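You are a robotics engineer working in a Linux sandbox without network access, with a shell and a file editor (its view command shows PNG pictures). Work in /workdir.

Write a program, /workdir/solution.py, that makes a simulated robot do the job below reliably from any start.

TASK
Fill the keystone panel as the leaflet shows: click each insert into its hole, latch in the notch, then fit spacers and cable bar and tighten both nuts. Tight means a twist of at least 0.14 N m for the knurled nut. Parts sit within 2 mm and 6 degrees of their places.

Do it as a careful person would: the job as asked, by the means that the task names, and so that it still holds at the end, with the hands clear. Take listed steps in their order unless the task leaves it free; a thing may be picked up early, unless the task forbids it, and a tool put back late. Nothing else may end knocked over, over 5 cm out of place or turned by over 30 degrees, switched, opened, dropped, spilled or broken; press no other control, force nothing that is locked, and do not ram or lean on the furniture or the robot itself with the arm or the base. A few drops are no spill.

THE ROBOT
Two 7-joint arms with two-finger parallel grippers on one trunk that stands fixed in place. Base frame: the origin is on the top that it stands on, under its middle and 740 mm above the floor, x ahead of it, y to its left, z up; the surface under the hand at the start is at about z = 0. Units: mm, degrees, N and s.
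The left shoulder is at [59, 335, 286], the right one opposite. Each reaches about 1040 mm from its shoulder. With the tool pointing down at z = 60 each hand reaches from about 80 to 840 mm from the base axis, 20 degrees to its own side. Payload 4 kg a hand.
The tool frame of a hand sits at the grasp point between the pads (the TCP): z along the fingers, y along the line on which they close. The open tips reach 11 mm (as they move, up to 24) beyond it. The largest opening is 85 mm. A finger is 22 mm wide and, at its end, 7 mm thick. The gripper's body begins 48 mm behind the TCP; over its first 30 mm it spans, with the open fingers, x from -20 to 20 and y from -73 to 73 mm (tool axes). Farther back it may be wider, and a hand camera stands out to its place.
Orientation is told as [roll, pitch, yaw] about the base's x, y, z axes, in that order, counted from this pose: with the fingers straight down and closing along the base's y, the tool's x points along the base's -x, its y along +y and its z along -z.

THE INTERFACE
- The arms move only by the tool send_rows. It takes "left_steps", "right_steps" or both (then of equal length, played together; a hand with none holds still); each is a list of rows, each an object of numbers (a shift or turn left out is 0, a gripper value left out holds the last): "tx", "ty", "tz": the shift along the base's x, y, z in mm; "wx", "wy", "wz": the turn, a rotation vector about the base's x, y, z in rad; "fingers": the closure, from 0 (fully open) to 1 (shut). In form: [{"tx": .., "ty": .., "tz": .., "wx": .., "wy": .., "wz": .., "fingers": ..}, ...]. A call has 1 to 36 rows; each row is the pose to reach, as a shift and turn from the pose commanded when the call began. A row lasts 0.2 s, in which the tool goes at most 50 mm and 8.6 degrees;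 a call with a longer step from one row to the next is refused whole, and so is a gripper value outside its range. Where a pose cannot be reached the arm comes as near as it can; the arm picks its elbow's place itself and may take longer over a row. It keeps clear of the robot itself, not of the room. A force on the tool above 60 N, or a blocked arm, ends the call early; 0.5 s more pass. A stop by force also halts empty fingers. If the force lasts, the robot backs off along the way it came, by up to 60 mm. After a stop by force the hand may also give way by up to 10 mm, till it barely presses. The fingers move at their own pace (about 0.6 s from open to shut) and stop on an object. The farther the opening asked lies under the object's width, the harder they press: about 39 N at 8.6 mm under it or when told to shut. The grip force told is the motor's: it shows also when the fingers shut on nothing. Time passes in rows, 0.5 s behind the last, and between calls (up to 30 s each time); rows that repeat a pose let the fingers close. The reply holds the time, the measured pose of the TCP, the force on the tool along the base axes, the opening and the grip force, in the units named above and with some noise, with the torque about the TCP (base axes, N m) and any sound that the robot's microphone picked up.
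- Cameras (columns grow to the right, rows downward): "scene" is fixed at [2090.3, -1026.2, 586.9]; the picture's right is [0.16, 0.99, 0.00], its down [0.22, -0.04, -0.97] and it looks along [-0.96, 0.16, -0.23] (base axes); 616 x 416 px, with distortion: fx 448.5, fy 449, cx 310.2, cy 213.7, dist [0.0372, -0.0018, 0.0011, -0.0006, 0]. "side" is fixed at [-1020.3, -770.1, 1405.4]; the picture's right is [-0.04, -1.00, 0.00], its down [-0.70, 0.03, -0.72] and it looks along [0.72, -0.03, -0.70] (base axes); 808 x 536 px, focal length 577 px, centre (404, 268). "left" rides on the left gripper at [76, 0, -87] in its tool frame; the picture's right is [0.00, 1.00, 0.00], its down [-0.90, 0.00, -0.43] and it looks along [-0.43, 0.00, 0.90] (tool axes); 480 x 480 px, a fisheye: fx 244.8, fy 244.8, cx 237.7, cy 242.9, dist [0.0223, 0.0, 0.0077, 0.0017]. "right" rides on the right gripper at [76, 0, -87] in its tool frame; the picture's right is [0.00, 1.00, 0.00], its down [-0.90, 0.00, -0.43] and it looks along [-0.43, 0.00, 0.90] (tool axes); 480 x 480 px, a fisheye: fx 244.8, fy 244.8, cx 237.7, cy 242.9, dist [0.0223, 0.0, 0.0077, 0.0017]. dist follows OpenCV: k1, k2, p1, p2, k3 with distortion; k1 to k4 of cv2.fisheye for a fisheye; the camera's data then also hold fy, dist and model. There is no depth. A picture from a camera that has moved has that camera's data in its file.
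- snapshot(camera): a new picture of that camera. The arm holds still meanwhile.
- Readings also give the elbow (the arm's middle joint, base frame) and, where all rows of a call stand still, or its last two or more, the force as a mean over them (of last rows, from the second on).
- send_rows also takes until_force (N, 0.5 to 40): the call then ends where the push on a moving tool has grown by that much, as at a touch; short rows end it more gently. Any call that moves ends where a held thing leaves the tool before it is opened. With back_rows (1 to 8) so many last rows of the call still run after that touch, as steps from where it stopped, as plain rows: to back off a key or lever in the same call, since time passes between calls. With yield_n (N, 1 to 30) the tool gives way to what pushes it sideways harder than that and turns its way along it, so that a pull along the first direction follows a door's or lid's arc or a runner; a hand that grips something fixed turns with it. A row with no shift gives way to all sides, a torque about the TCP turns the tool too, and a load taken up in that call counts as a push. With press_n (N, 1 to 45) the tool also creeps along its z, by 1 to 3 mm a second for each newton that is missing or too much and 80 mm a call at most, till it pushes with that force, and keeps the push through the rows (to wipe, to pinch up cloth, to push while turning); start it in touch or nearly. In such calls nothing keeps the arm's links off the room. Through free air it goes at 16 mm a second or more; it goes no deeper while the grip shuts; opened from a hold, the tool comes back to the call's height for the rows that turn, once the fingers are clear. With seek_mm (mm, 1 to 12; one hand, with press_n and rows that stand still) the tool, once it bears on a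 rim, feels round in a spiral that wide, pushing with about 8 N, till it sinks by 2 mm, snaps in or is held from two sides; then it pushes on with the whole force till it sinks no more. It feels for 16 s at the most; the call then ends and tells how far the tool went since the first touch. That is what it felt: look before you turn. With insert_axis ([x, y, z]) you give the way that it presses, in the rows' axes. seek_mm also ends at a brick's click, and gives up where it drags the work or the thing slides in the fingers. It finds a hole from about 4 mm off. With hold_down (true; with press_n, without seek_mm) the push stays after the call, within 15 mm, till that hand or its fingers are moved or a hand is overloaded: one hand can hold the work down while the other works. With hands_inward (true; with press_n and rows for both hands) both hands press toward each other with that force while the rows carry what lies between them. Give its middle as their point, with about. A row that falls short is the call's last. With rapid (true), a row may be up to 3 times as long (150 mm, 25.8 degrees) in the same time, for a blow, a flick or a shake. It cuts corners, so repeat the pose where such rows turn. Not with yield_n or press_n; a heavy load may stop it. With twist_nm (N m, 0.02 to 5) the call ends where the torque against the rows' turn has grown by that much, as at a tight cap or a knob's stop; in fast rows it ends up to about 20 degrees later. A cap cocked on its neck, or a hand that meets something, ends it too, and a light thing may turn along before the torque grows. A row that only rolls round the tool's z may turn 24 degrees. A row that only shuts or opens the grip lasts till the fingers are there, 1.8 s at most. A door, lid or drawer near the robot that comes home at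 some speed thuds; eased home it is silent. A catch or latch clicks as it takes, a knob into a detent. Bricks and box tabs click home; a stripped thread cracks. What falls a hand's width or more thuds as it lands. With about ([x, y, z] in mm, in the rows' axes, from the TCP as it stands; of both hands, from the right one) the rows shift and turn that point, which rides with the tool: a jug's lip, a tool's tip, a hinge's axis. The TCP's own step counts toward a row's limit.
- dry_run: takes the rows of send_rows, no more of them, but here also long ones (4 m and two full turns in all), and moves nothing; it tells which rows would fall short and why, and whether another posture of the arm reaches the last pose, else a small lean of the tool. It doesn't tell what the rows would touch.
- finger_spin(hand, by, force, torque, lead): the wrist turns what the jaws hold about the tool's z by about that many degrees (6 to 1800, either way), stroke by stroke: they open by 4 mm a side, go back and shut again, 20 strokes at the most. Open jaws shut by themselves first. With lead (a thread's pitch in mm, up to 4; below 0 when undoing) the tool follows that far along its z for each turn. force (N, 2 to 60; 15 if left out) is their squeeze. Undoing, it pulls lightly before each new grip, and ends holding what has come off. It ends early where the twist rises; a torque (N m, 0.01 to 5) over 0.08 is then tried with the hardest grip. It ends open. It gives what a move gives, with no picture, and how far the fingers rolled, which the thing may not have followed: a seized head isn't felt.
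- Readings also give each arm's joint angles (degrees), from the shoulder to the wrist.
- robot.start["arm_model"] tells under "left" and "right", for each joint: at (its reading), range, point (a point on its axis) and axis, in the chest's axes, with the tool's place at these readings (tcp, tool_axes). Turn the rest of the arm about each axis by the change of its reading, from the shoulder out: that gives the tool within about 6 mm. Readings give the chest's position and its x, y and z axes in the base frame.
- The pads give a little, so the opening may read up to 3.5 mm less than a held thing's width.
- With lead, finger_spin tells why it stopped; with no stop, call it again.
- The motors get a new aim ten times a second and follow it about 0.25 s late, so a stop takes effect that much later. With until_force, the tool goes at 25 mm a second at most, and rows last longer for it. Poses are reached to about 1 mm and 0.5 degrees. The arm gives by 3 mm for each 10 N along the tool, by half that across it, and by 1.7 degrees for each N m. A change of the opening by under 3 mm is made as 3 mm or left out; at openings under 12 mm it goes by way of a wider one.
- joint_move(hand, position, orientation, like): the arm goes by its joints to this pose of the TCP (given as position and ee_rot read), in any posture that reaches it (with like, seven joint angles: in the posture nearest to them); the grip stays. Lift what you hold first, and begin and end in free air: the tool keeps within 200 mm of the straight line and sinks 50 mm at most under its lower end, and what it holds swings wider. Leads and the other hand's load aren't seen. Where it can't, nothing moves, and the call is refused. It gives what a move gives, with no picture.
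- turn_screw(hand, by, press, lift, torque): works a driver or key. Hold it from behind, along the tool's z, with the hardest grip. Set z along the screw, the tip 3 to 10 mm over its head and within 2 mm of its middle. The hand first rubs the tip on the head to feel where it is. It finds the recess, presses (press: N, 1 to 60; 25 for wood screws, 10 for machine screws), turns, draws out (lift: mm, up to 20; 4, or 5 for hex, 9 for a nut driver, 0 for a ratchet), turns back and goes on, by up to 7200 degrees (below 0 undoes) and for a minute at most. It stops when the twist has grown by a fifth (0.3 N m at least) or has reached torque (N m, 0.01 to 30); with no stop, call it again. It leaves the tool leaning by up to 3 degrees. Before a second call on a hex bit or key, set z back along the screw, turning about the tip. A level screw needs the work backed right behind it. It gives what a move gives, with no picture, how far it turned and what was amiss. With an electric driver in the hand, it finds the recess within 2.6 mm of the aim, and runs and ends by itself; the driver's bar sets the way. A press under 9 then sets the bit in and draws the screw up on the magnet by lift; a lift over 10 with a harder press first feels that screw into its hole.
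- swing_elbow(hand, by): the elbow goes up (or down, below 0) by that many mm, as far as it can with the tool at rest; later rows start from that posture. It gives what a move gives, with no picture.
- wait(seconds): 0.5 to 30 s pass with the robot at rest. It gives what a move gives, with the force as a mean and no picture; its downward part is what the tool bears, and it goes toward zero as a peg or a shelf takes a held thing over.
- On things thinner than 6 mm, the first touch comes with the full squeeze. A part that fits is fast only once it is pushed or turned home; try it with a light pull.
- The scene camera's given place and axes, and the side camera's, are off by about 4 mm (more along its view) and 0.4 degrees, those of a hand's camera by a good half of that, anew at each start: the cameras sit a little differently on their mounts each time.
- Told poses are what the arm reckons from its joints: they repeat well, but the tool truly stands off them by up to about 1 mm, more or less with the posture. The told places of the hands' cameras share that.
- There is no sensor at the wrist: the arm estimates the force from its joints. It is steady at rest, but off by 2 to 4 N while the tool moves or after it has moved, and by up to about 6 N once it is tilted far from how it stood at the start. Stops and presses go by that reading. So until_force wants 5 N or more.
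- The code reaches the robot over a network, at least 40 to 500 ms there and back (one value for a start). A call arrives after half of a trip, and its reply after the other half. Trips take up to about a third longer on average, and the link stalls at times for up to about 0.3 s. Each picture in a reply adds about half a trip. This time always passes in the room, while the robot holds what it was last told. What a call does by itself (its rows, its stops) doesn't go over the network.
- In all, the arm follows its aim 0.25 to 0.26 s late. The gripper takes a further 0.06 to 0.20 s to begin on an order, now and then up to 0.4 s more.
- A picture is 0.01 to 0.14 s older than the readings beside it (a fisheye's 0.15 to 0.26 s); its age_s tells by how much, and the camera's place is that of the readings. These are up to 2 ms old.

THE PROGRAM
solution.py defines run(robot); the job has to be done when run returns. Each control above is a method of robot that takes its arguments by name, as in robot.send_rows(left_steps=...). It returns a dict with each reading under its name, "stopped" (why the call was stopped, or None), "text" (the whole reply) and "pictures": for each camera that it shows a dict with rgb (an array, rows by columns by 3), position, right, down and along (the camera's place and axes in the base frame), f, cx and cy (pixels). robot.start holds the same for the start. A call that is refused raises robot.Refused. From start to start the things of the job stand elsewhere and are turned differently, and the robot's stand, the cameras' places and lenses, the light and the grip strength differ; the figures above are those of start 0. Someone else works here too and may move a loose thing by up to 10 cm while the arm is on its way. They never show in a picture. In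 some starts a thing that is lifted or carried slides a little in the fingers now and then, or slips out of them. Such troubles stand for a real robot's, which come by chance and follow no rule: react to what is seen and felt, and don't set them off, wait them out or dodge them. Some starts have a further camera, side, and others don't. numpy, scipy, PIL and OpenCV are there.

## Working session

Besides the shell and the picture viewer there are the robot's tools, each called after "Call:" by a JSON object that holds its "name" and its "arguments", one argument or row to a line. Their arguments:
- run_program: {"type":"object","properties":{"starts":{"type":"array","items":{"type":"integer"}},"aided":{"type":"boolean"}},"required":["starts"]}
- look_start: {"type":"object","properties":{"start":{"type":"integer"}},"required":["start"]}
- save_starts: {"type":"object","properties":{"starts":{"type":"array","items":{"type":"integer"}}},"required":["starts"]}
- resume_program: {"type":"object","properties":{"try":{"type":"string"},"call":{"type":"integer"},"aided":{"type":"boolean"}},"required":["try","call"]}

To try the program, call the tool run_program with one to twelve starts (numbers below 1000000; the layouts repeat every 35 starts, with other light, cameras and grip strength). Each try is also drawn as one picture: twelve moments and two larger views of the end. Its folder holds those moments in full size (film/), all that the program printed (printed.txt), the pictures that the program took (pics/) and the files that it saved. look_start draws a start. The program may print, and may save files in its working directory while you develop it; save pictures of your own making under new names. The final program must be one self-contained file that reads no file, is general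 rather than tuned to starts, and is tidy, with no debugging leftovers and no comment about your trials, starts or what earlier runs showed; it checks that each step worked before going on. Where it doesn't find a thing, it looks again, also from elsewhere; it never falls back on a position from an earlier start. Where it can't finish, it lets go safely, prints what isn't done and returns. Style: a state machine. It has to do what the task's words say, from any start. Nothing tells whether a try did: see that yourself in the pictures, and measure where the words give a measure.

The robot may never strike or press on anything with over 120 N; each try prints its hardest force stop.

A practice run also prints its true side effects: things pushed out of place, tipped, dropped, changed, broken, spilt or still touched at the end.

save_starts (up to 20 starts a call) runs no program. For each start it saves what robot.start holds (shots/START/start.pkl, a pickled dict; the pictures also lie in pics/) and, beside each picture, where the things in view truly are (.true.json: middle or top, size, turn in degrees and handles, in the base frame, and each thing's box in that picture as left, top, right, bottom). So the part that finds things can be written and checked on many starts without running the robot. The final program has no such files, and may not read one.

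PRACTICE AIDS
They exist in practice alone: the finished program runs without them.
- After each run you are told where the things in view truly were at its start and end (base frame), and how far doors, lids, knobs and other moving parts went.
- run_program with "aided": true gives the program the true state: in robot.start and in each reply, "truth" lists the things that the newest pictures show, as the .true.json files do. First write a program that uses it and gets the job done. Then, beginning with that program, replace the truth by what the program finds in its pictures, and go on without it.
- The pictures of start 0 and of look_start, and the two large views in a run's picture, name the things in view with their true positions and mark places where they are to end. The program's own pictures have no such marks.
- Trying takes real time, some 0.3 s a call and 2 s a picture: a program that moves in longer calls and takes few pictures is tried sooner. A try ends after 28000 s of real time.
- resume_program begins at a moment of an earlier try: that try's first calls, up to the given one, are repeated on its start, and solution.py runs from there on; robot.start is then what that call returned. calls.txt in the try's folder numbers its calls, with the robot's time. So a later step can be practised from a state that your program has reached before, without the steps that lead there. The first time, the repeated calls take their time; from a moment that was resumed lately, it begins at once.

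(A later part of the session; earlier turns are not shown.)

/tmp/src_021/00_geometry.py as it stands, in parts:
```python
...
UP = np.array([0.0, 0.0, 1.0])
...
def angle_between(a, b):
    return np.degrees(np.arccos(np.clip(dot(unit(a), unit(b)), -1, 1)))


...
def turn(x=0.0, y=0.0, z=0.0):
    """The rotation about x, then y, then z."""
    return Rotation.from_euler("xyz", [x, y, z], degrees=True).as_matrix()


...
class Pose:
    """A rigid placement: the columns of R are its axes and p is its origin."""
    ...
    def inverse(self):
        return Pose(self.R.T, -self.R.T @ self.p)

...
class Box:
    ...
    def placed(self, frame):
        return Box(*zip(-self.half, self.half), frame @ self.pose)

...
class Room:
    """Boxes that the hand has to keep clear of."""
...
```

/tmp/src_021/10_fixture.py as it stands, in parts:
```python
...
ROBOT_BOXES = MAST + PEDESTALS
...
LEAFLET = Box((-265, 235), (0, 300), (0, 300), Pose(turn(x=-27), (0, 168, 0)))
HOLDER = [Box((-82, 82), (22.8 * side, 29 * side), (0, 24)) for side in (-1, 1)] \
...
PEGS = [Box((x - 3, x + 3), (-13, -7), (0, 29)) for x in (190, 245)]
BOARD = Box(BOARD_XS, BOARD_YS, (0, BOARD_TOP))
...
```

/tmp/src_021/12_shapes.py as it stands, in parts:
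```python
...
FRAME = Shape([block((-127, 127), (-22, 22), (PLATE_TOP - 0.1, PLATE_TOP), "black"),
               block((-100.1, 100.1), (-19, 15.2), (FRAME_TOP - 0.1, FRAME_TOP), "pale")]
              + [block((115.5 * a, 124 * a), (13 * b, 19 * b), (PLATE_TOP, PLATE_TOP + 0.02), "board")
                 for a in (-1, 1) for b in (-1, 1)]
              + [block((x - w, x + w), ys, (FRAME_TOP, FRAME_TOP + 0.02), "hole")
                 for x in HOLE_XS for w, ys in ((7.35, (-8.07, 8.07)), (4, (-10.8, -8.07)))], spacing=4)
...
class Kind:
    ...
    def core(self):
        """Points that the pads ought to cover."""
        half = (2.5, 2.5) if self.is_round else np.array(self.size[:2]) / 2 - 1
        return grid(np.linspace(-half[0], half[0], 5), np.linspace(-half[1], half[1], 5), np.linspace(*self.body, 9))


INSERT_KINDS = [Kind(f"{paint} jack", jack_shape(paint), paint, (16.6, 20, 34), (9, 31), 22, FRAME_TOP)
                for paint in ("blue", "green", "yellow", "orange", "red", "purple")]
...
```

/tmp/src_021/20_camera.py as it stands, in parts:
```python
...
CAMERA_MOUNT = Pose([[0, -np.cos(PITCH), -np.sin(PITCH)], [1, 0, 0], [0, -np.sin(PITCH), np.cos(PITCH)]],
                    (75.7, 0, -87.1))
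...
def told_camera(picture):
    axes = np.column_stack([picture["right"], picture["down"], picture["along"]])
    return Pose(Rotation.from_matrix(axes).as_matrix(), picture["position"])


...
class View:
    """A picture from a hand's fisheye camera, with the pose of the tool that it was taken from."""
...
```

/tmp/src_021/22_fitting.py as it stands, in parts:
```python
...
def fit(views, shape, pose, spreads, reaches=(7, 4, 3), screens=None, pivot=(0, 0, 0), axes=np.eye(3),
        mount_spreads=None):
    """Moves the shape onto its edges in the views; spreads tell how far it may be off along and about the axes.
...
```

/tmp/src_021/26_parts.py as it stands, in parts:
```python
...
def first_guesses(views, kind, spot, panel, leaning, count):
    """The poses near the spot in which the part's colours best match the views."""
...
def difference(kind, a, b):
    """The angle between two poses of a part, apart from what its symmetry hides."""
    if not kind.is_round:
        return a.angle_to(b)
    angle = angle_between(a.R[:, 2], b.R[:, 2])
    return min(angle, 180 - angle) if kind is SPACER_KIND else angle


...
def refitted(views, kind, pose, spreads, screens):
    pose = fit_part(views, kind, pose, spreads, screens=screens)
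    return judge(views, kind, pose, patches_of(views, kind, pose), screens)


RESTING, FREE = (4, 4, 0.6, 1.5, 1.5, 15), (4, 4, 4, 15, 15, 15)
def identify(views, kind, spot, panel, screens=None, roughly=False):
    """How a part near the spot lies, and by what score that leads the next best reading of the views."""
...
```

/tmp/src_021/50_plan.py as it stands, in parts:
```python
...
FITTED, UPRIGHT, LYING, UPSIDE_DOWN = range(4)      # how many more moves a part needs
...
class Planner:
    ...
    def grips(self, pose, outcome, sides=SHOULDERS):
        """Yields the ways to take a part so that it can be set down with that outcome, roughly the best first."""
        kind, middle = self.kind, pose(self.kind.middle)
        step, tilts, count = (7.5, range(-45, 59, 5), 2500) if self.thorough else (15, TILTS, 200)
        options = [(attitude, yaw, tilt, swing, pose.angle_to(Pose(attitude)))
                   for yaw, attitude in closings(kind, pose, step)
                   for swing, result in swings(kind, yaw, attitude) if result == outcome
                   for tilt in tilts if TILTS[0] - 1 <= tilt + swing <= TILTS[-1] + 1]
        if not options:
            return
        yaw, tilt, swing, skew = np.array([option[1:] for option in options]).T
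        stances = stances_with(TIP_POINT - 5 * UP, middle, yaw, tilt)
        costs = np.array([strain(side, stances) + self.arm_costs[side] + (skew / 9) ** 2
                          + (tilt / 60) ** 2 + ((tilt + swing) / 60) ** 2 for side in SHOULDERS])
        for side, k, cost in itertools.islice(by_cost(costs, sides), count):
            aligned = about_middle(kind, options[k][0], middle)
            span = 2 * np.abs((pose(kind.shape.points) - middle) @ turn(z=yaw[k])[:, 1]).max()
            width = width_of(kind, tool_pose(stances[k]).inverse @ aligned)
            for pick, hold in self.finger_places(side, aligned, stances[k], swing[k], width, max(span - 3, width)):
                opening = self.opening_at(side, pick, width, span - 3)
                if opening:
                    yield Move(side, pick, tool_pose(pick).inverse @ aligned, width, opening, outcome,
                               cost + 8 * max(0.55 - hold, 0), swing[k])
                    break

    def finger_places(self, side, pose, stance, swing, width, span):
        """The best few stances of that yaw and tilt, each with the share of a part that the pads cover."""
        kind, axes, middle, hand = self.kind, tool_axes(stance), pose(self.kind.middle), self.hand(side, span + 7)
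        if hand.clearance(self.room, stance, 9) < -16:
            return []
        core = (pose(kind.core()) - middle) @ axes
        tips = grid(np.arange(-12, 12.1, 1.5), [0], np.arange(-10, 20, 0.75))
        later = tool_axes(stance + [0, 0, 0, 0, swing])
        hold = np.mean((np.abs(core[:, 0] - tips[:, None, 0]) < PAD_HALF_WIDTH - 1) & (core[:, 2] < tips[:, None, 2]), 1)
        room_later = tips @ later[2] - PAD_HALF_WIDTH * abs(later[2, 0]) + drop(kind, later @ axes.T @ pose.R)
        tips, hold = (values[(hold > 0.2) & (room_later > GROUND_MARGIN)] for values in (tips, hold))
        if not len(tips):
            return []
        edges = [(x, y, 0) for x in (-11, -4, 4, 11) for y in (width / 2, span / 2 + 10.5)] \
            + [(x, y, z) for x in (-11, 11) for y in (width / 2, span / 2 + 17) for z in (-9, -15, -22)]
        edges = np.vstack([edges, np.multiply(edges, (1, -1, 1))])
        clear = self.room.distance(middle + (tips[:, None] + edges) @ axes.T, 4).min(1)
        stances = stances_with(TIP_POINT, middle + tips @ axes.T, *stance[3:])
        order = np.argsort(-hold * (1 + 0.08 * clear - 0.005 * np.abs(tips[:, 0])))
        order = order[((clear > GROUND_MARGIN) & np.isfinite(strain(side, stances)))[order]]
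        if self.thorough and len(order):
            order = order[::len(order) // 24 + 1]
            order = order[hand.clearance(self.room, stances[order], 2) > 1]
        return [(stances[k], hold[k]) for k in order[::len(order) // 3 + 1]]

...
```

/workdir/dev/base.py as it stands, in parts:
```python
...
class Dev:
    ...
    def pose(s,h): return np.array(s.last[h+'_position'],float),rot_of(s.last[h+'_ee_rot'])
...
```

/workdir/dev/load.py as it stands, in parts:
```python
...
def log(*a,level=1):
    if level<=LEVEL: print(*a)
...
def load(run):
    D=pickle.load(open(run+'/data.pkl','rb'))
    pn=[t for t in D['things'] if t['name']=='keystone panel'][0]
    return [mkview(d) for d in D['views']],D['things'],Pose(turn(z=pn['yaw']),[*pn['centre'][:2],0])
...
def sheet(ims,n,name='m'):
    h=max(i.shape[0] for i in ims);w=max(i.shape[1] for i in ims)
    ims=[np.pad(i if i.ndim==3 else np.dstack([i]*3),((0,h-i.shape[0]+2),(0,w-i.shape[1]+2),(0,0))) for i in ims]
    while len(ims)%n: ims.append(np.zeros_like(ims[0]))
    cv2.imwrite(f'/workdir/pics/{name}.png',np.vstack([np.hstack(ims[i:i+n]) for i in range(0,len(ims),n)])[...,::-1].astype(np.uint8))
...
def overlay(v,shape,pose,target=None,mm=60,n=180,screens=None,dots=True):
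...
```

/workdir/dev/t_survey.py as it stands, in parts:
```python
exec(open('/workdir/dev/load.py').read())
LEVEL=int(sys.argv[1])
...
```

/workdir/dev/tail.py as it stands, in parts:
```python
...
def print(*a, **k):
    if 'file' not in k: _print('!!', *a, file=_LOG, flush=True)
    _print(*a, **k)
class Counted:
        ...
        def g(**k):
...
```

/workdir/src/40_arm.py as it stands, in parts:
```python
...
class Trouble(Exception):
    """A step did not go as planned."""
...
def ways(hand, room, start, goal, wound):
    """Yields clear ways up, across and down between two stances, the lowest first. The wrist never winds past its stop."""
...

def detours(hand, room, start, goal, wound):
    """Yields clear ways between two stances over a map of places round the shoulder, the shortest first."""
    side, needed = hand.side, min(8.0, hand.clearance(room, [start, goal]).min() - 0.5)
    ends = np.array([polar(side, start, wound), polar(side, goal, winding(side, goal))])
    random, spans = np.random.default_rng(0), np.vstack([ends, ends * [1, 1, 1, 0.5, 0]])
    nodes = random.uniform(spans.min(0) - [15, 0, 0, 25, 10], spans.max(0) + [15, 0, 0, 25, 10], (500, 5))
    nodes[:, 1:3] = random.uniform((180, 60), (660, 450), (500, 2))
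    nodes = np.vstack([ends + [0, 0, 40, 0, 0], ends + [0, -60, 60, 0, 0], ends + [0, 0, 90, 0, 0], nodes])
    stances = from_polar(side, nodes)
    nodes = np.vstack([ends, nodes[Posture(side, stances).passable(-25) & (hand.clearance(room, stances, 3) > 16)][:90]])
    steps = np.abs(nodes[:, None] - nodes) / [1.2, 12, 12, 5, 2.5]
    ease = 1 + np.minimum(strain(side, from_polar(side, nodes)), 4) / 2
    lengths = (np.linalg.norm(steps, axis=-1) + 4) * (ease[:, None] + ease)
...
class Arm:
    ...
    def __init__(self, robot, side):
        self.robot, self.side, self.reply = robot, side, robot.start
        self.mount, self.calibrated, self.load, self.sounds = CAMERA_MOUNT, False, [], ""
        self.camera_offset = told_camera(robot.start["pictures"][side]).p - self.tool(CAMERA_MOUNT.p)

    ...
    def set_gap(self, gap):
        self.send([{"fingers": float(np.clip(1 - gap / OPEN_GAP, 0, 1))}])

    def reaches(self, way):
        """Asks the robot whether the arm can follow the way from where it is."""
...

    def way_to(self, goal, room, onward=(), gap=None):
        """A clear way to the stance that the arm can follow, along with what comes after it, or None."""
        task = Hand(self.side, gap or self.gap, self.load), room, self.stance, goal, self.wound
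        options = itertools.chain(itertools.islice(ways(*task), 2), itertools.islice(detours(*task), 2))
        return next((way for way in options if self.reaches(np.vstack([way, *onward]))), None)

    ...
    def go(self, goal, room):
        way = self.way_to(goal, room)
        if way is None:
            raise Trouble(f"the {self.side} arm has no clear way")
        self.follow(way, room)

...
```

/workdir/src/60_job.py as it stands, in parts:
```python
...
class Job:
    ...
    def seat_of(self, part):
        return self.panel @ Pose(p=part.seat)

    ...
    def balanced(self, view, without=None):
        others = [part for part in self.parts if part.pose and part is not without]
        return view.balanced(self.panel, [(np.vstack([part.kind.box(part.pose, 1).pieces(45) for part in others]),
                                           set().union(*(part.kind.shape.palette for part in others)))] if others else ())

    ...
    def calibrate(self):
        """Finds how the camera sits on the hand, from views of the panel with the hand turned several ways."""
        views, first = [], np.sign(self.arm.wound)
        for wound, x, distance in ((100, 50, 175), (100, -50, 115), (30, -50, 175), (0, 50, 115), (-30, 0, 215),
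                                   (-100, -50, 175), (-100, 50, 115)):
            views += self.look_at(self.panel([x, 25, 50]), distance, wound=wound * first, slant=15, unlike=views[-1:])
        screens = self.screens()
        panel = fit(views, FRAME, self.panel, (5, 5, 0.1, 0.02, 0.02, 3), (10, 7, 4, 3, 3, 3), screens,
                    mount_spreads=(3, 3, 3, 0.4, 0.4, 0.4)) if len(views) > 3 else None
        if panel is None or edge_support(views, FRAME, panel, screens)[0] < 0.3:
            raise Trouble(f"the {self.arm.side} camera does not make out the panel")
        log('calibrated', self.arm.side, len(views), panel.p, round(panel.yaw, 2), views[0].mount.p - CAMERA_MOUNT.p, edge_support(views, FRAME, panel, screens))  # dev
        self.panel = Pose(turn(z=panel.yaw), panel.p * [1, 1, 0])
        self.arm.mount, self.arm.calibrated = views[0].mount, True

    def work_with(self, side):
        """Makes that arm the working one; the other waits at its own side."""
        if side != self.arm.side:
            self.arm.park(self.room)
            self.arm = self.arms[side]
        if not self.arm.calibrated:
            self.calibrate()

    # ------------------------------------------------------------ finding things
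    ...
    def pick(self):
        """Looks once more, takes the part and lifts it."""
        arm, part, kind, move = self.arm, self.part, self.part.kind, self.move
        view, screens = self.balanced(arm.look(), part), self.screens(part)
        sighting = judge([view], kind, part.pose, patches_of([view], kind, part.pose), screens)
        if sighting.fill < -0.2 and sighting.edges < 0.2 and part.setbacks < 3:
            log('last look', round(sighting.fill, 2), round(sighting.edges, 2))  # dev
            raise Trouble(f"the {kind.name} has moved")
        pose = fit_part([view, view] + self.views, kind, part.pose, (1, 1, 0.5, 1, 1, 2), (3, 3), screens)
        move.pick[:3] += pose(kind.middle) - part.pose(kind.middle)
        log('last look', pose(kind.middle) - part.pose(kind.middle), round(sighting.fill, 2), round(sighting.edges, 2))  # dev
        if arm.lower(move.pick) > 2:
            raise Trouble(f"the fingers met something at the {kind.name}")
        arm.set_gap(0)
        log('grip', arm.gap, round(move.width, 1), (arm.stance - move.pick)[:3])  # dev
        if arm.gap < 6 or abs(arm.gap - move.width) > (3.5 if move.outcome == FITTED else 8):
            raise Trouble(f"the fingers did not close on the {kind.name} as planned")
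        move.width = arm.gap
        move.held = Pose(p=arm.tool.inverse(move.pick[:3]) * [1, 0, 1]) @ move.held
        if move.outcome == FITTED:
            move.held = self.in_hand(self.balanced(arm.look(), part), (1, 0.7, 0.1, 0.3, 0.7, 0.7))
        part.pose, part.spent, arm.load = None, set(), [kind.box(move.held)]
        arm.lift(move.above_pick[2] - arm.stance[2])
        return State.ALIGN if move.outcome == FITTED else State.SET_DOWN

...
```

```bash
cd /workdir; cat src/20_camera.py src/22_fitting.py; cat dev/pic.py; ls runs/021_start117 runs/021_start117/pics | head -20; cat runs/021_start117/pics/$(ls runs/021_start117/pics | grep json | sed -n 8p)
```

```text
# ---------------------------------------------------------------- pictures

PITCH = np.radians(25.5)
CAMERA_MOUNT = Pose([[0, -np.cos(PITCH), -np.sin(PITCH)], [1, 0, 0], [0, -np.sin(PITCH), np.cos(PITCH)]],
                    (75.7, 0, -87.1))
OPEN_GAP, TIP = 85.0, 24.2
TO_COLOUR = np.array([[1 / 3, 1, 0], [1 / 3, -1, -1], [1 / 3, 0, 1]], np.float32)
WOOD = np.array([0.18, 0.25, -0.19])


def tip_length(gap):
    return np.interp(gap, (21, 34, 60, 85), (TIP, 23.2, 19.0, 11.3))


def finger_boxes(gap, tip):
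    """The fingers in the tool frame, from the tips back to the hand."""
    inner = gap / 2
    return [Box((-width, width), (side * inner, side * (inner + depth)), zs)
            for width, depth, zs in ((11, 7, (tip - 9, tip)), (11, 13.5, (tip - 34, tip - 9)),
                                     (16, 26, (tip - 52, tip - 32)), (20, min(45, 75 - inner), (-48, tip - 52)))
            for side in (-1, 1)]


def told_camera(picture):
    axes = np.column_stack([picture["right"], picture["down"], picture["along"]])
    return Pose(Rotation.from_matrix(axes).as_matrix(), picture["position"])


def pick(image, pixels):
    """The image's values at pixel positions of any shape."""
    flat = pixels.reshape(-1, 2).astype(np.float32)
    rows = np.pad(flat, ((0, -len(flat) % 256 + 256), (0, 0))).reshape(-1, 256, 2)
    values = cv2.remap(image, rows, None, cv2.INTER_LINEAR)
    return values.reshape(-1, *image.shape[2:])[:len(flat)].reshape(pixels.shape[:-1] + image.shape[2:])


class View:
    """A picture from a hand's fisheye camera, with the pose of the tool that it was taken from."""

    def __init__(self, picture, tool, mount, gap):
        self.rgb, self.tool, self.mount = np.ascontiguousarray(picture["rgb"]), tool, mount
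        self.focal = np.array([picture["f"], picture.get("fy", picture["f"])])
        self.centre = np.array([picture["cx"], picture["cy"]])
        self.bend = np.r_[np.asarray(picture["dist"], float)[::-1], 1.0]
        self.balance, self.scenery = np.zeros(3, np.float32), []
        self.free = cv2.circle(np.zeros(self.rgb.shape[:2], np.uint8), self.centre.astype(int).tolist(), 275, 255, -1)
        self.free[:2] = self.free[365:] = self.free[:, :2] = self.free[:, -2:] = 0
        for box in finger_boxes(gap, tip_length(gap)):
            hull = cv2.convexHull(self.project(tool(box.skin(12))).round().astype(np.int32))
            cv2.polylines(cv2.fillConvexPoly(self.free, hull, 0), [hull], True, 0, 7)

    @property
    def camera(self):
        return self.tool @ self.mount

    def project(self, points):
        q = self.camera.inverse(points)
        off_axis = np.hypot(q[..., 0], q[..., 1])
        angle = np.arctan2(off_axis, q[..., 2])
        scale = angle * np.polyval(self.bend, np.minimum(angle * angle, 2.0)) / np.maximum(off_axis, 1e-9)
        return self.centre + self.focal * q[..., :2] * scale[..., None]

    def shows(self, pixels):
        return pick(self.free, pixels) > 250

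    def colours(self, rgb):
        return np.log(rgb.astype(np.float32) + 8) @ TO_COLOUR - self.balance

    def sample(self, points):
        """The colours at the points, and which of them are in sight."""
        pixels = self.project(points)
        return self.colours(pick(self.rgb, pixels)), self.shows(pixels)

    def balanced(self, panel, others=()):
        """Takes the board and the table as the measure of exposure and colour cast, and marks known things."""
        points = panel(grid(np.arange(-360, 361, 12), np.arange(-130, 161, 12), [0]))
        points[:, 2] = ground_height(panel, points)
        self.balance[:] = 0
        colours, seen = self.sample(points)
        seen &= (angle_between(self.camera.p - points, UP) < 60) & (points[:, 2] <= BOARD_TOP)
        if seen.sum() > 20:
            self.balance[:] = np.median((colours - WOOD * (points[:, 2:] == 0))[seen], axis=0)
        self.scenery = [(self.mask(pieces), paints) for pieces, paints in [*scenery(panel), *others]]
        return self

    def mask(self, pieces):
        """Where the pieces show in the picture."""
        mask = np.zeros_like(self.free)
        ahead = (self.camera.inverse(pieces)[..., 2] > 0).all(1)
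        for corners in self.project(pieces[ahead]).round().astype(np.int32):
            cv2.fillConvexPoly(mask, cv2.convexHull(corners), 255)
        return cv2.dilate(mask, np.ones((5, 5), np.uint8))

    def gains(self, points, paints):
        """For each paint: the logarithm of the odds that it shows at the points rather than the background."""
        pixels = self.project(points)
        colours, seen = self.colours(pick(self.rgb, pixels)), self.shows(pixels)
        background = np.maximum(np.maximum(likeness(colours, "board"), likeness(colours, "wood")), 0.08)
        covered = np.zeros(seen.shape, bool)
        for mask, own_paints in self.scenery:
            inside = pick(mask, pixels) > 127
            covered |= inside
            for paint in own_paints or [None]:
                background[inside] = np.maximum(background[inside], likeness(colours[inside], paint) if paint else 1)
        gains = {paint: np.clip(np.log((likeness(colours, paint) + 0.02) / background), -1.5, 1.5) for paint in paints}
        return {paint: np.where(covered, np.maximum(gain, -0.3), gain) * seen * TELLING.get(paint, 1)
                for paint, gain in gains.items()}, seen


# ---------------------------------------------------------------- fitting shapes to pictures

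class Evidence:
    """For each edge point of a posed shape: how much the picture looks like that edge, at steps across it."""

    def __init__(self, view, shape, pose, reach, screens, pivot=(0, 0, 0)):
        eye = view.camera.p
        points, across, paints, weights = shape.outline(pose, eye)
        pixels = view.project(points)
        keep = view.shows(pixels)
        if screens is not None:
            keep &= ~screens.hide(eye, points)
        points, across, paints, pixels = points[keep], across[keep], paints[:, keep], pixels[keep]
        self.weights, self.offsets = weights[keep], np.arange(-reach, reach + 0.1, 0.5)

        rates = (view.project(points[:, None] + 0.1 * np.eye(3)) - pixels[:, None]) * 10
        along = np.einsum("nij,ni->nj", rates, np.cross(across, points - eye))
        normals = unit(along[:, ::-1] * [1, -1])
        gradients = dot(rates, normals[:, None])
        sign = np.sign(dot(gradients, across))[:, None]
        normals, gradients = normals * sign, gradients * sign
        self.by_pose = np.hstack([gradients, np.radians(np.cross(points - pose(pivot), gradients))])
        self.by_mount = -np.hstack([gradients @ view.tool.R,
                                    np.radians(np.cross(points - eye, gradients)) @ view.tool.R])

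        lines = pixels[:, None] + normals[:, None] * np.arange(-reach - 2, reach + 2.1, 0.5)[:, None]
        rgb = pick(view.rgb, lines).astype(np.float32)
        before, after = (rgb[:, 1:-7] + rgb[:, 0:-8]) / 2, (rgb[:, 7:-1] + rgb[:, 8:]) / 2
        slope = np.linalg.norm(rgb[:, 5:-3] + rgb[:, 6:-2] - rgb[:, 3:-5] - rgb[:, 2:-6], axis=-1) / 3
        contrast = slope / (rgb[:, 4:-4].mean(-1) + 30)
        crest = slope / (cv2.dilate(slope, np.ones((1, 7))) + 1e-3) if len(slope) else slope
        self.profiles = contrast ** 2 / (contrast ** 2 + 0.07 ** 2) * crest ** 6 * view.shows(lines[:, 4:-4])
        for own, other, colours in zip(paints, paints[::-1], (view.colours(before), view.colours(after))):
            for paint in np.unique(paints[paints != ""]):
                self.profiles[own == paint] *= 0.25 + 0.75 * likeness(colours[own == paint], paint) ** 0.5
                outside = (own == "") & (other == paint) & (paint != "mirror")
                self.profiles[outside] *= 1 - 0.7 * likeness(colours[outside], paint)

    def support(self):
        """How well each edge point is borne out where it is."""
        return (self.profiles * np.exp(-0.5 * (self.offsets / 0.9) ** 2)).max(1, initial=0)


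def settle(evidence, rates, spreads, strayed, blurs):
    """The step that draws the edge points onto the edges, held back by how far each figure is expected to stray."""
    profiles, weights = np.vstack([e.profiles for e in evidence]), np.concatenate([e.weights for e in evidence])
    offsets, step, stiffness = evidence[0].offsets, np.zeros(len(spreads)), np.diag(1 / spreads ** 2)
    for blur in blurs:
        pulls = profiles * np.exp(-0.5 * ((offsets - (rates @ step)[:, None]) / blur) ** 2)
        mass = pulls.sum(1)
        trust = weights * mass / (mass + 0.5) / (1 + blur ** 2)
        aims = pulls @ offsets / (mass + 1e-9)
        step = np.linalg.solve((rates.T * trust) @ rates + stiffness, rates.T @ (trust * aims) - stiffness @ strayed)
    return step


def fit(views, shape, pose, spreads, reaches=(7, 4, 3), screens=None, pivot=(0, 0, 0), axes=np.eye(3),
        mount_spreads=None):
    """Moves the shape onto its edges in the views; spreads tell how far it may be off along and about the axes.

    With mount_spreads their camera's mount is fitted too.
    """
    spreads = np.r_[spreads, () if mount_spreads is None else mount_spreads]
    strayed, axes = np.zeros(len(spreads)), np.kron(np.eye(2), axes)
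    for reach in reaches:
        evidence = [Evidence(view, shape, pose, reach, screens, pivot) for view in views]
        rates = np.vstack([np.hstack([e.by_pose @ axes, e.by_mount]) for e in evidence])[:, :len(spreads)]
        step = settle(evidence, rates, spreads, strayed, np.geomspace(reach / 2, 0.8, 10))
        pose, strayed = pose.nudged(axes @ step[:6], pivot), strayed + step
        for view in views if mount_spreads is not None else ():
            view.mount = view.mount.nudged(step[6:])
    return pose


def edge_support(views, shape, pose, screens=None):
    """The share of the shape's edges that the views bear out, and how many edge points are in sight."""
    evidence = [Evidence(view, shape, pose, 2, screens) for view in views]
    total = sum(e.weights.sum() for e in evidence)
    return sum(e.weights @ e.support() for e in evidence) / max(total, 1), total
"""python dev/pic.py TRY n n ... : the n-th snapshots (1-based) side by side"""
import glob,cv2,sys,numpy as np
num=lambda x:int(x.split('/')[-1].split('_')[0])
f=sorted((x for x in glob.glob(f'/workdir/runs/{sys.argv[1]}/pics/*.png') if num(x)>0),key=num)
ims=[cv2.imread(f[int(n)-1]) for n in sys.argv[2:]]
cv2.imwrite('/workdir/pics/m.png',np.hstack(ims));print(len(f),[f[int(n)-1].split('/')[-1] for n in sys.argv[2:]])
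runs/021_start117:
calls.txt
film
film.png
log.txt
pics
printed.txt
solution.py

runs/021_start117/pics:
000_left.json
000_left.png
000_right.json
000_right.png
000_scene.json
000_scene.png
000_side.json
000_side.png
013_right.json
013_right.png
{"position": [488.2, -39.2, 208.3], "right": [0.8645, -0.5027, -0.0025], "down": [-0.3984, -0.6881, 0.6065], "along": [-0.3065, -0.5233, -0.7951], "f": 244.8, "cx": 237.7, "cy": 242.9, "fy": 244.8, "dist": [0.0223, 0.0, 0.0077, 0.0017], "model": "fisheye", "age_s": 0.203}
```

```bash
cd /workdir; cat > dev/replay.py <<'E'
"""views of a try: V=replay(TRY) -> (views by snapshot number (1-based), panel)"""
import json,re
exec(open('/workdir/dev/load.py').read())
def replay(run,side='right',gap=36):
    num=lambda x:int(x.split('/')[-1].split('_')[0])
    fs=sorted((x for x in glob.glob(f'/workdir/runs/{run}/pics/*.png') if num(x)>0),key=num)
    L=open(f'/workdir/runs/{run}/log.txt').read()
    m=re.search(r'calibrated '+side+r' (\d+) \[(.*?)\] (\S+)',L);panel=Pose(turn(z=float(m.group(3))),np.array(m.group(2).split(),float)*[1,1,0])
    def view(n,mount=CAMERA_MOUNT):
        p=json.load(open(fs[n-1][:-3]+'json'));p['rgb']=cv2.imread(fs[n-1])[...,::-1]
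        return View(p,told_camera(p)@CAMERA_MOUNT.inverse,mount,gap)
    V=[view(n).balanced(panel) for n in range(2,9)]
    sc=Room([b.placed(panel) for b in [BOARD,LEAFLET]+HOLDER+PEGS]+ROBOT_BOXES)
    panel=fit(V,FRAME,panel,(5,5,.1,.02,.02,3),(10,7,4,3,3,3),sc,mount_spreads=(3,3,3,.4,.4,.4))
    panel=Pose(turn(z=panel.yaw),panel.p*[1,1,0])
    return (lambda n:view(n,V[0].mount).balanced(panel)),panel,sc
E
grep -n "LOCATE blank" runs/021_start117/log.txt | cut -c1-70; cat > /tmp/t3.py <<'E'
exec(open('/workdir/dev/replay.py').read())
view,P,sc=replay('021_start117');k=INSERT_KINDS[-1];ims=[]
true=None
for a in (183,168):
    V=[view(n) for n in range(a,a+3)];spot=P([-101,-66,10])
    s=identify(V,k,spot,P,sc);print(a,P.inverse(s.pose(k.middle)),angle_between(s.pose.R[:,2],UP),s.edges,s.fill,s.score)
    true=true or s.pose
    t=refitted(V,k,true,RESTING,sc);print(' true',t.edges,t.fill,t.score)
    for lean in (False,True): print([(round(difference(k,g,true)),round(np.linalg.norm(g(k.middle)-true(k.middle)),1)) for g in first_guesses(V,k,spot,P,lean,20)])
    ims+=[overlay(v,k.shape,s.pose,n=220) for v in V]
sheet(ims,3)
E
python /tmp/t3.py
```

```text
265:LOCATE blanking insert call 500 pic 109 t 892.4 cpu 70 right J[ -3
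290:LOCATE blanking insert call 548 pic 124 t 960.7 cpu 79 right J[ 23
315:LOCATE blanking insert call 596 pic 139 t 1031.3 cpu 88 right J[  
364:LOCATE blanking insert call 683 pic 167 t 1158.7 cpu 113 right J[ 
389:LOCATE blanking insert call 730 pic 182 t 1235.6 cpu 123 right J[ 
398:LOCATE blanking insert call 753 pic 186 t 1279.0 cpu 126 right J[ 
408:LOCATE blanking insert call 778 pic 190 t 1323.2 cpu 128 right J[ 
423:LOCATE blanking insert call 812 pic 196 t 1382.5 cpu 129 right J[ 
183 [-103.25  -66.37    7.84] 90.63445355795584 0.29425606044918595 0.6785970127566939 508.21566426430326
 true 0.2939289971125337 0.6731812931557682 528.0632088143952
[(11, np.float64(4.9)), (171, np.float64(4.7)), (119, np.float64(3.3)), (172, np.float64(3.3)), (121, np.float64(3.3)), (90, np.float64(3.3)), (118, np.float64(3.3)), (91, np.float64(3.3)), (111, np.float64(4.7)), (144, np.float64(3.3)), (89, np.float64(5.0)), (123, np.float64(3.3)), (97, np.float64(1.0)), (49, np.float64(4.5)), (176, np.float64(3.3)), (99, np.float64(3.4)), (99, np.float64(3.3)), (149, np.float64(5.1)), (72, np.float64(4.5)), (84, np.float64(1.0))]
[(65, np.float64(6.3)), (35, np.float64(4.8)), (38, np.float64(5.2)), (157, np.float64(5.7)), (33, np.float64(7.7)), (117, np.float64(5.7)), (169, np.float64(5.0)), (174, np.float64(7.7)), (98, np.float64(5.1)), (118, np.float64(6.3)), (170, np.float64(5.0)), (94, np.float64(5.7)), (176, np.float64(6.4)), (98, np.float64(4.0)), (91, np.float64(5.5)), (152, np.float64(5.2)), (97, np.float64(5.0)), (161, np.float64(5.2)), (146, np.float64(5.7)), (179, np.float64(6.3))]
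168 [-103.58  -66.32    7.57] 92.08907926288357 0.28902473652329463 0.7080492328509084 524.1541098990028
 true 0.254283275232644 0.6923610678126147 522.8631271675812
[(11, np.float64(4.5)), (90, np.float64(3.3)), (176, np.float64(3.4)), (131, np.float64(3.4)), (169, np.float64(5.1)), (110, np.float64(3.3)), (130, np.float64(3.4)), (174, np.float64(3.4)), (91, np.float64(4.7)), (123, np.float64(3.9)), (109, np.float64(5.1)), (99, np.float64(3.4)), (151, np.float64(4.7)), (32, np.float64(4.5)), (84, np.float64(1.0)), (97, np.float64(1.0)), (91, np.float64(3.4)), (156, np.float64(4.0)), (49, np.float64(5.0)), (133, np.float64(3.4))]
[(38, np.float64(4.9)), (35, np.float64(7.7)), (65, np.float64(6.3)), (167, np.float64(8.0)), (171, np.float64(9.2)), (94, np.float64(10.0)), (102, np.float64(6.3)), (35, np.float64(4.8)), (91, np.float64(5.1)), (171, np.float64(4.8)), (167, np.float64(6.3)), (158, np.float64(5.3)), (140, np.float64(6.7)), (161, np.float64(5.6)), (98, np.float64(5.1)), (116, np.float64(6.4)), (152, np.float64(5.6)), (66, np.float64(5.6)), (169, np.float64(5.6)), (171, np.float64(5.7))]
```

View /workdir/pics/m.png

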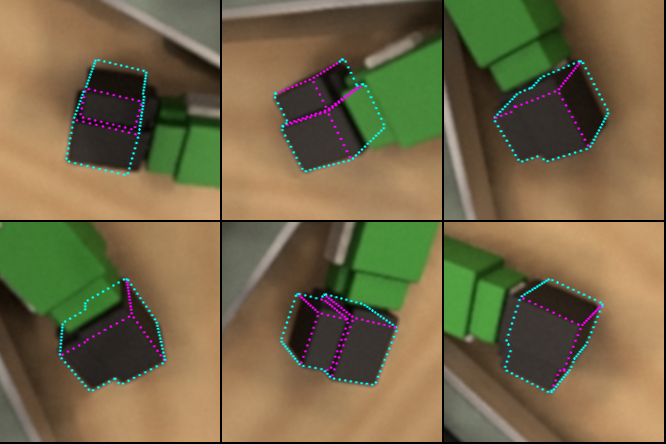

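```bash
cd /workdir; cat runs/0{19,20,21}*/log.txt | grep '^!!' | sed 's/the [a-z]* jack/the jack/' | sort | uniq -c | sort -rn | head -30; cat /tmp/plan_a.txt | cut -c1-420
```

```text
     82 !! SURVEY: the left arm has no clear way
     18 !! The panel is filled and both nuts are tight.
     11 !! SET_DOWN: something is in the way of the spacer
     10 !! PICK: the blanking insert has moved
      6 !! PLAN: the left arm has no clear way
      4 !! LOCATE: the blanking insert is not where it was last seen
      4 !! CLICK: the blanking insert does not click in
      3 !! There is no way to take the cable bar for now.
      3 !! SET_DOWN: the right arm was stopped: stopped in row 16 (right hand): the held thing left the tool; the commanded pose is now the measured one
      3 !! PICK: the fingers did not close on the jack as planned
      3 !! CLICK: the coax coupler does not click in
      2 !! There is no way to take the jack for now.
      2 !! SET_DOWN: the right arm was stopped: stopped in row 7 (right hand): the held thing left the tool; the commanded pose is now the measured one
      2 !! SET_DOWN: the right arm was stopped: stopped in row 6 (right hand): the held thing left the tool; the commanded pose is now the measured one
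      2 !! PLAN: the right arm has no clear way
      2 !! PLAN: the left arm fell short of its aim
      2 !! PICK: the right arm was stopped as it rose: stopped in row 4 (right hand): the held thing left the tool; the commanded pose is now the measured one
      2 !! Not done: spacer, cable bar, nut, nut
      2 !! ALIGN: the jack slid in the fingers
      1 !! The spacer may sit askew.
      1 !! SURVEY: row 1 steps farther than a row can; nothing moved
      1 !! SURVEY: 437.97199469671307 is not a number from -400 to 400
      1 !! SURVEY: 436.80324466035836 is not a number from -400 to 400
      1 !! SURVEY: 407.33614424971154 is not a number from -400 to 400
      1 !! SURVEY: 404.7478408715315 is not a number from -400 to 400
      1 !! SURVEY: 401.46169188037334 is not a number from -400 to 400
      1 !! SURVEY: 400.7861406568027 is not a number from -400 to 400
      1 !! SET_DOWN: the right arm was stopped: stopped in row 9 (right hand): the held thing left the tool; the commanded pose is now the measured one
      1 !! SET_DOWN: the right arm was stopped: stopped in row 19 (right hand): the held thing left the tool; the commanded pose is now the measured one
      1 !! SET_DOWN: the right arm was stopped: stopped in row 15 (right hand): the held thing left the tool; the commanded pose is now the measured one
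14: blu[2 55>55 c19][1 -40>50 c18][L0 c8] gre[L2 -8>-8][1 -40>50 c9][L0 c8] yel[L0] coa[L0] ora[L2 -25>-25 c8][1 -40>50 c9][L0 c9] red[2 -15>-15][1 -40>50 c14][L0 c9] pur[2 -8>-8 c9][1 -40>50 c10][0 -13>-13 c5] bla[2 8>8][1 -35>55 c9][0 -13>-13 c4] spa[1 -25>-25 c10][L0 c9] spa[0 -7>-7 c4] cab[L0 c8] nut[1 -8>-8][L0 c8] nut[L1 8>8 c11][0 c6] 28 17s
24: blu[2 -25>-25][1 -35>55 c18][L0 c11] gre[L2 0>0][L1 -35>55 c14][L0] yel[L0 7>7 c3] coa[0 -13>-13 c6] ora[1 -35>55 c9][0 -7>-7] red[1 -40>50 c10][0 -7>-7] bla[2 -25>-25][1 -35>55][0 -7>-7] spa[1 -8>-8 c11][L0 7>7 c9] spa[0 -7>-7] cab[0 -7>-7] nut[1 0>0 c13][L0 c9] nut 22 14s
25: blu[2 0>0 c8][1 -35>55 c16][L0 c9] gre[L2 -8>-8][L1 -35>55 c12][L0] yel[L0 7>7 c3] coa[0 -13>-13 c6] ora[2 0>0][1 -40>50][0 -7>-7] red[1 -35>-35 c9][0 -7>-7] pur[1 -40>50][0 -7>-7] bla[1 -45>45 c8][0 -7>-7] spa[L0 13>13 c12] spa cab[0 -7>-7] nut[1 0>0 c13][L0 c9] nut[1 -15>-15] 24 13s
30: blu[1 -35>55 c13][L0 c8] gre[L2 -25>-25][1 -40>50 c8][L0 c8] yel[L0] coa[L0] ora[L2 -15>-15][1 -40>50 c8][0 -7>-7 c3] red[2 -25>-25][1 -40>50][0 -7>-7] pur[2 -45>-45 c18][1 -40>50][0 -7>-7] bla[1 -35>55 c8][0 -7>-7] spa[1 0>0 c11][L0 c8] spa[0 -7>-7 c3] cab[0 -7>-7 c3] nut[1 -8>-8 c10][L0 c8] nut[1 -15>-15] 26 15s
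13: blu[1 -35>55 c10] gre[1 -35>55] yel coa ora[2 0>0][1 -40>50] red[1 -35>55] pur[2 -15>-15][1 -40>50] bla[2 -8>-8][1 -35>55] spa spa[0 13>13 c5] cab nut nut 22 12s
15: blu[1 -35>55] gre[2 8>8][1 -40>50] yel coa ora[1 -40>50] red[1 -40>50] pur[1 -35>55] bla[1 -35>55 c9] spa spa cab nut[L0 c9] nut[L1 15>15] 21 9s
17: blu[2 25>25][1 -35>55] gre[2 8>8][1 -40>50] yel coa ora[2 -25>-25][1 -40>50] red[2 0>0][1 -35>55] pur[1 -45>45] bla[1 -35>55] spa[0 -7>-7] spa cab nut[1 25>25] nut 24 12s
18: blu[1 -35>55] gre[2 -8>-8][1 -40>50] yel coa ora[1 -35>55] red[2 -8>-8][1 -40>50] pur[2 0>0][1 -35>55] bla[2 -25>-25][1 -35>55] spa spa[1 -35>55] cab nut nut 24 14s
19: blu[1 -45>45] gre[2 -15>-15][1 -40>50] yel coa ora[1 -15>46] red[2 15>15][1 -35>55] pur[1 -40>50] bla[1 -35>55] spa spa[1 -35>55] cab nut[1 15>15] nut 23 11s
20: blu[2 -25>-25][1 -35>55] gre[2 25>25][1 -40>50] yel coa ora[1 -35>55] red[1 -35>55 c8] pur[1 -40>50] bla[2 -15>-15][1 -35>55] spa spa[0 7>7] cab nut[1 25>25] nut[1 0>0] 24 13s
23: blu[2 8>8][1 -40>50] gre[1 -40>50 c8] yel coa ora[1 -40>50] red[1 -15>33] pur[1 -40>50] bla[1 -35>55] spa[1 25>25] spa[1 25>25] cab nut nut 22 9s
26: blu[2 -15>-42][1 -40>50] gre[1 -40>50] yel coa ora[2 -8>-8][1 -40>50] red[1 58>-32] pur[1 -40>50] bla[1 -35>55] spa[0 13>13 c6] spa[0 7>7] cab nut nut[1 25>25] 22 8s
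27: blu[2 -15>-15][1 -40>50] gre[1 -40>50] yel coa ora[1 -40>50 c8] red[2 -8>-8][1 -40>50] pur[2 8>8][1 -40>50] bla[2 -15>-15][1 -35>55] spa spa cab nut[1 25>25] nut[1 15>15] 25 12s
29: blu[2 0>0][1 -40>50] gre[1 -35>55] yel coa ora[2 -25>-25][1 -40>50] red[1 -35>55 c8] pur[1 -35>55] bla[2 -40>-40][1 -35>55] spa[2 -15>-15][1 -35>55] spa cab nut nut 24 11s
31: blu[1 -40>50] gre[1 -35>55] yel coa ora[2 8>8][1 -40>50] red[2 15>15][1 -40>50] pur[2 -8>-8][1 -40>50] bla[1 -35>57] spa spa[0 7>7] cab nut nut 22 10scat: 'runs/020*/log.txt': No such file or directory
```

```bash
cd /workdir; for f in runs/0{19,21}*/log.txt; do grep -B12 "left the tool\|slipped" $f | grep -E "^[A-Z]|!!" | grep -B1 "left the tool\|slipped" | grep -v '^--' | awk -v f=$(basename $(dirname $f)) '/^[A-Z]/{s=$1" "$2" "$3} /^!!/{print f, s, "|", substr($0,4,70)}'; done; cat runs/021_start109/printed.txt | head -30
```

```text
019_start22 SET_DOWN nut call | SET_DOWN: the right arm was stopped: stopped in row 7 (right hand): th
019_start24 ALIGN red jack | ALIGN: the right arm was stopped: stopped in row 4 (right hand): the h
019_start25 SET_DOWN blue jack | SET_DOWN: the right arm was stopped: stopped in row 16 (right hand): t
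019_start25 SET_DOWN blue jack | SET_DOWN: the right arm was stopped: stopped in row 6 (right hand): th
019_start25 SET_DOWN green jack | SET_DOWN: the right arm was stopped: stopped in row 19 (right hand): t
021_start108 PICK coax coupler | PICK: the right arm was stopped as it rose: stopped in row 6 (right ha
021_start108 SET_DOWN red jack | SET_DOWN: the right arm was stopped: stopped in row 16 (right hand): t
021_start109 SET_DOWN blue jack | SET_DOWN: the right arm was stopped: stopped in row 7 (right hand): th
021_start109 PICK yellow jack | PICK: the right arm was stopped as it rose: stopped in row 4 (right ha
021_start109 ALIGN coax coupler | ALIGN: the right arm was stopped: stopped in row 5 (right hand): the h
021_start109 ALIGN orange jack | ALIGN: the right arm was stopped: stopped in row 6 (right hand): the h
021_start109 PICK orange jack | PICK: the right arm was stopped as it rose: stopped in row 4 (right ha
021_start109 SET_DOWN red jack | SET_DOWN: the right arm was stopped: stopped in row 16 (right hand): t
021_start109 SET_DOWN nut call | SET_DOWN: the right arm was stopped: stopped in row 9 (right hand): th
021_start111 SET_DOWN nut call | SET_DOWN: the right arm was stopped: stopped in row 15 (right hand): t
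021_start113 SET_DOWN blanking insert | SET_DOWN: the right arm was stopped: stopped in row 14 (right hand): t
021_start130 SET_DOWN blue jack | SET_DOWN: the right arm was stopped: stopped in row 6 (right hand): th
021_start130 SET_DOWN orange jack | SET_DOWN: the left arm was stopped: stopped in row 13 (left hand): the
SET_DOWN: the right arm was stopped: stopped in row 7 (right hand): the held thing left the tool; the commanded pose is now the measured one
PICK: the right arm was stopped as it rose: stopped in row 4 (right hand): the held thing left the tool; the commanded pose is now the measured one
ALIGN: the right arm was stopped: stopped in row 5 (right hand): the held thing left the tool; the commanded pose is now the measured one
ALIGN: the right arm was stopped: stopped in row 6 (right hand): the held thing left the tool; the commanded pose is now the measured one
PICK: the right arm was stopped as it rose: stopped in row 4 (right hand): the held thing left the tool; the commanded pose is now the measured one
SET_DOWN: the right arm was stopped: stopped in row 16 (right hand): the held thing left the tool; the commanded pose is now the measured one
SET_DOWN: the right arm was stopped: stopped in row 9 (right hand): the held thing left the tool; the commanded pose is now the measured one
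The panel is filled and both nuts are tight.
calls 1375 pics 296 t 2576.9 cpu 123
```

```bash
cd /workdir; python - <<'E'
import re
def sub(f,a,b,n=1):
    s=open(f).read();assert s.count(a)>=1,(f,a);open(f,'w').write(s.replace(a,b,n))
f='src/40_arm.py'
sub(f,'def detours(hand, room, start, goal, wound):','def detours(hand, room, start, goal, wound, seed=0):')
sub(f,'np.random.default_rng(0), np.vstack([ends,','np.random.default_rng(seed), np.vstack([ends,')
sub(f,'''    def way_to(self, goal, room, onward=(), gap=None):''','''    def way_to(self, goal, room, onward=(), gap=None, maps=1):''')
sub(f,'''        options = itertools.chain(itertools.islice(ways(*task), 2), itertools.islice(detours(*task), 2))
        return next((way for way in options if self.reaches(np.vstack([way, *onward]))), None)''',
'''        sources = [ways(*task)] + [detours(*task, seed) for seed in range(maps)]
        options = (way for source in sources for way in itertools.islice(source, 2))
        return next((way for way in options if self.reaches(np.vstack([way, *onward]))), None)''')
sub(f,'''        way = self.way_to(goal, room)
        if way is None:
            raise Trouble(f"the {self.side} arm has no clear way")''','''        way = self.way_to(goal, room, maps=6)
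        if way is None:
            raise Trouble(f"the {self.side} arm has no clear way")''')
sub(f,'''        self.mount, self.calibrated, self.load, self.sounds = CAMERA_MOUNT, False, [], ""
''','''        self.mount, self.load, self.sounds = CAMERA_MOUNT, [], ""
        self.panel = None       # the panel's pose as this arm reckons it, once its camera is calibrated
''')
f='src/60_job.py'
sub(f,'''        self.panel = Pose(turn(z=panel.yaw), panel.p * [1, 1, 0])
        self.arm.mount, self.arm.calibrated = views[0].mount, True''','''        self.arm.mount, self.arm.panel = views[0].mount, Pose(turn(z=panel.yaw), panel.p * [1, 1, 0])''')
sub(f,'''        if not self.arm.calibrated:
            self.calibrate()
''','''        if self.arm.panel is None:
            self.calibrate()
        self.panel = self.arm.panel
        for part in self.parts:
            if part.fitted:
                part.pose = self.seat_of(part)
''')
sub(f,'''        arm.set_gap(0)
        log('grip', arm.gap''','''        arm.set_gap(max(move.width - 9, 0))
        if arm.gap > move.width - 7.5:
            arm.set_gap(0)
        log('grip', arm.gap''')
sub(f,'''(3.5 if move.outcome == FITTED else 8):''','''(3.5 if move.outcome == FITTED else 7.5):''')
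f='src/50_plan.py'
sub(f,'''            for pick, hold in self.finger_places(side, aligned, stances[k], swing[k], width, max(span - 3, width)):''',
'''            dip = width / 2 * np.sin(np.radians(skew[k]))
            for pick, hold in self.finger_places(side, aligned, stances[k], swing[k], width, max(span - 3, width), dip):''')
sub(f,'''    def finger_places(self, side, pose, stance, swing, width, span):
        """The best few stances of that yaw and tilt, each with the share of a part that the pads cover."""''',
'''    def finger_places(self, side, pose, stance, swing, width, span, dip):
        """The best few stances of that yaw and tilt, each with the share of a part that the pads cover.

        Until the jaws have levelled a leaning part, one of its faces lies lower by the dip.
        """''')
sub(f,'''core = (pose(kind.core()) - middle) @ axes''','''core = (pose(kind.core()) - middle - dip * UP) @ axes''')
E
grep -n "calibrated" src/*.py | cut -c1-120; ./build.sh dev; cat /tmp/plan_a.txt | tail -4 | cut -c1-300;  OMP_NUM_THREADS=1 python dev/t_plan.py "[12,11,22,4,5]" & OMP_NUM_THREADS=1 python dev/t_plan.py "[30,25,6]"; wait
```

```text
src/40_arm.py:231:        self.panel = None       # the panel's pose as this arm reckons it, once its camera is calibrat
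src/60_job.py:119:        log('calibrated', self.arm.side, len(views), panel.p, round(panel.yaw, 2), views[0].mount.p - 
2061 solution.py
31: blu[1 -40>50] gre[1 -35>55] yel coa ora[2 8>8][1 -40>50] red[2 15>15][1 -40>50] pur[2 -8>-8][1 -40>50] bla[1 -35>57] spa spa[0 7>7] cab nut nut 22 10s
32: blu[2 0>-2][1 -40>50] gre[2 15>15][1 -35>55] yel coa ora[2 -15>-15][1 -40>50] red[2 -15>-15][1 -40>50] pur[2 25>25][1 -40>50] bla[1 -35>55 c9] spa spa[0 13>13 c5] cab nut nut 24 11s
33: blu[2 -15>-15][1 -40>50] gre[2 -8>-8][1 -40>50] yel coa ora[1 -35>55] red[1 -35>55] pur[2 -15>-15][1 -40>50] bla[2 -35>-35][1 -35>55] spa spa[1 -35>55] cab nut[1 25>25] nut 25 11s
34: blu[1 -35>55] gre[2 0>0][1 -40>50] yel coa ora[1 -35>55] red[1 -40>50] pur[2 -25>-25][1 -40>50] bla[1 -35>55] spa spa cab nut[1 25>25] nut[2 -15>28 c10][1 -35>55] 24 9s
12: blu[2 15>-20][1 -40>50] gre[1 -35>39] yel coa ora[2 -35>-35][1 -40>50] red[2 -40>-40][1 -40>50] pur[1 -35>55] bla[1 -45>45] spa spa[0 13>13 c4] cab nut[L0 c9] nut 22 8s
30: blu[1 -35>55 c13][L0 c8] gre[L2 -25>-25][1 -40>50 c8][L0 c8] yel[L0] coa[L0] ora[L2 -15>-15][1 -40>50 c8][0 -7>-7 c3] red[2 -25>-25][1 -40>50][0 -7>-7] pur[L1 -15>45 c29][0 c7] bla[1 -35>55 c9][0 -7>-7] spa[1 0>0 c11][L0 c8] spa[0 -7>-7 c3] cab[0 -7>-7 c3] nut[1 -8>-8 c10][L0 c8] nut[1 -15>-15] 25 15s
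11: blu[2 -15>-15][1 -40>50] gre[2 -15>-43][1 -40>50] yel coa ora[1 -35>55] red[2 -8>-8][1 -40>50] pur[2 -15>-15][1 -40>50] bla[2 -15>-15][1 -35>55] spa spa[1 45>-45] cab nut nut 25 14s
25: blu[2 0>0 c8][1 -35>55 c16][L0 c9] gre[L2 -8>-8][L1 -35>55 c12][L0] yel[L0 7>7 c3] coa[0 -13>-13 c6] ora[2 0>0][1 -40>50][0 -7>-7] red[1 -35>-35 c9][0 -7>-7] pur[1 -40>50][0 -7>-7] bla[2 -15>-15][1 -35>55][0 -7>-7] spa[L0 13>13 c12] spa cab[0 -7>-7] nut[1 0>0 c13][L0 c9] nut[1 -15>-15] 25 16s
22: blu[1 -40>50] gre[2 -25>-25][1 -40>50] yel coa ora[2 8>8][1 -40>50] red[2 15>-10][1 -35>55] pur[1 -35>55] bla[2 -25>-25][1 -35>55] spa spa[0 7>7] cab nut[2 35>-9][1 -35>55] nut[1 15>15] 26 15s
6: blu[2 15>15][1 -40>50] gre[2 15>15][1 -35>55] yel coa ora[2 -8>-8][1 -40>50] red[1 -40>50] pur[2 -25>-25][1 -40>50] bla[1 -35>55] spa spa[0 13>13 c5] cab nut nut[1 -15>31] 24 13s
4: blu[2 15>15][1 -40>50] gre[1 -40>50] yel coa ora[2 0>0][1 -40>50] red[2 -15>-46][1 -40>50] pur[2 -15>-15][1 -40>50] bla[2 -25>-25][1 -35>55] spa spa[1 -35>55] cab nut nut[1 25>25] 26 13s
5: blu[1 -40>50] gre[2 -15>-15][1 -40>50] yel coa ora[1 -40>50] red[2 -8>-8][1 -40>50] pur[2 8>-18][1 -40>50] bla[2 -15>-15][1 -35>55] spa[0 13>13 c6] spa[0 7>7] cab nut[L0 c8] nut 23 11s
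```

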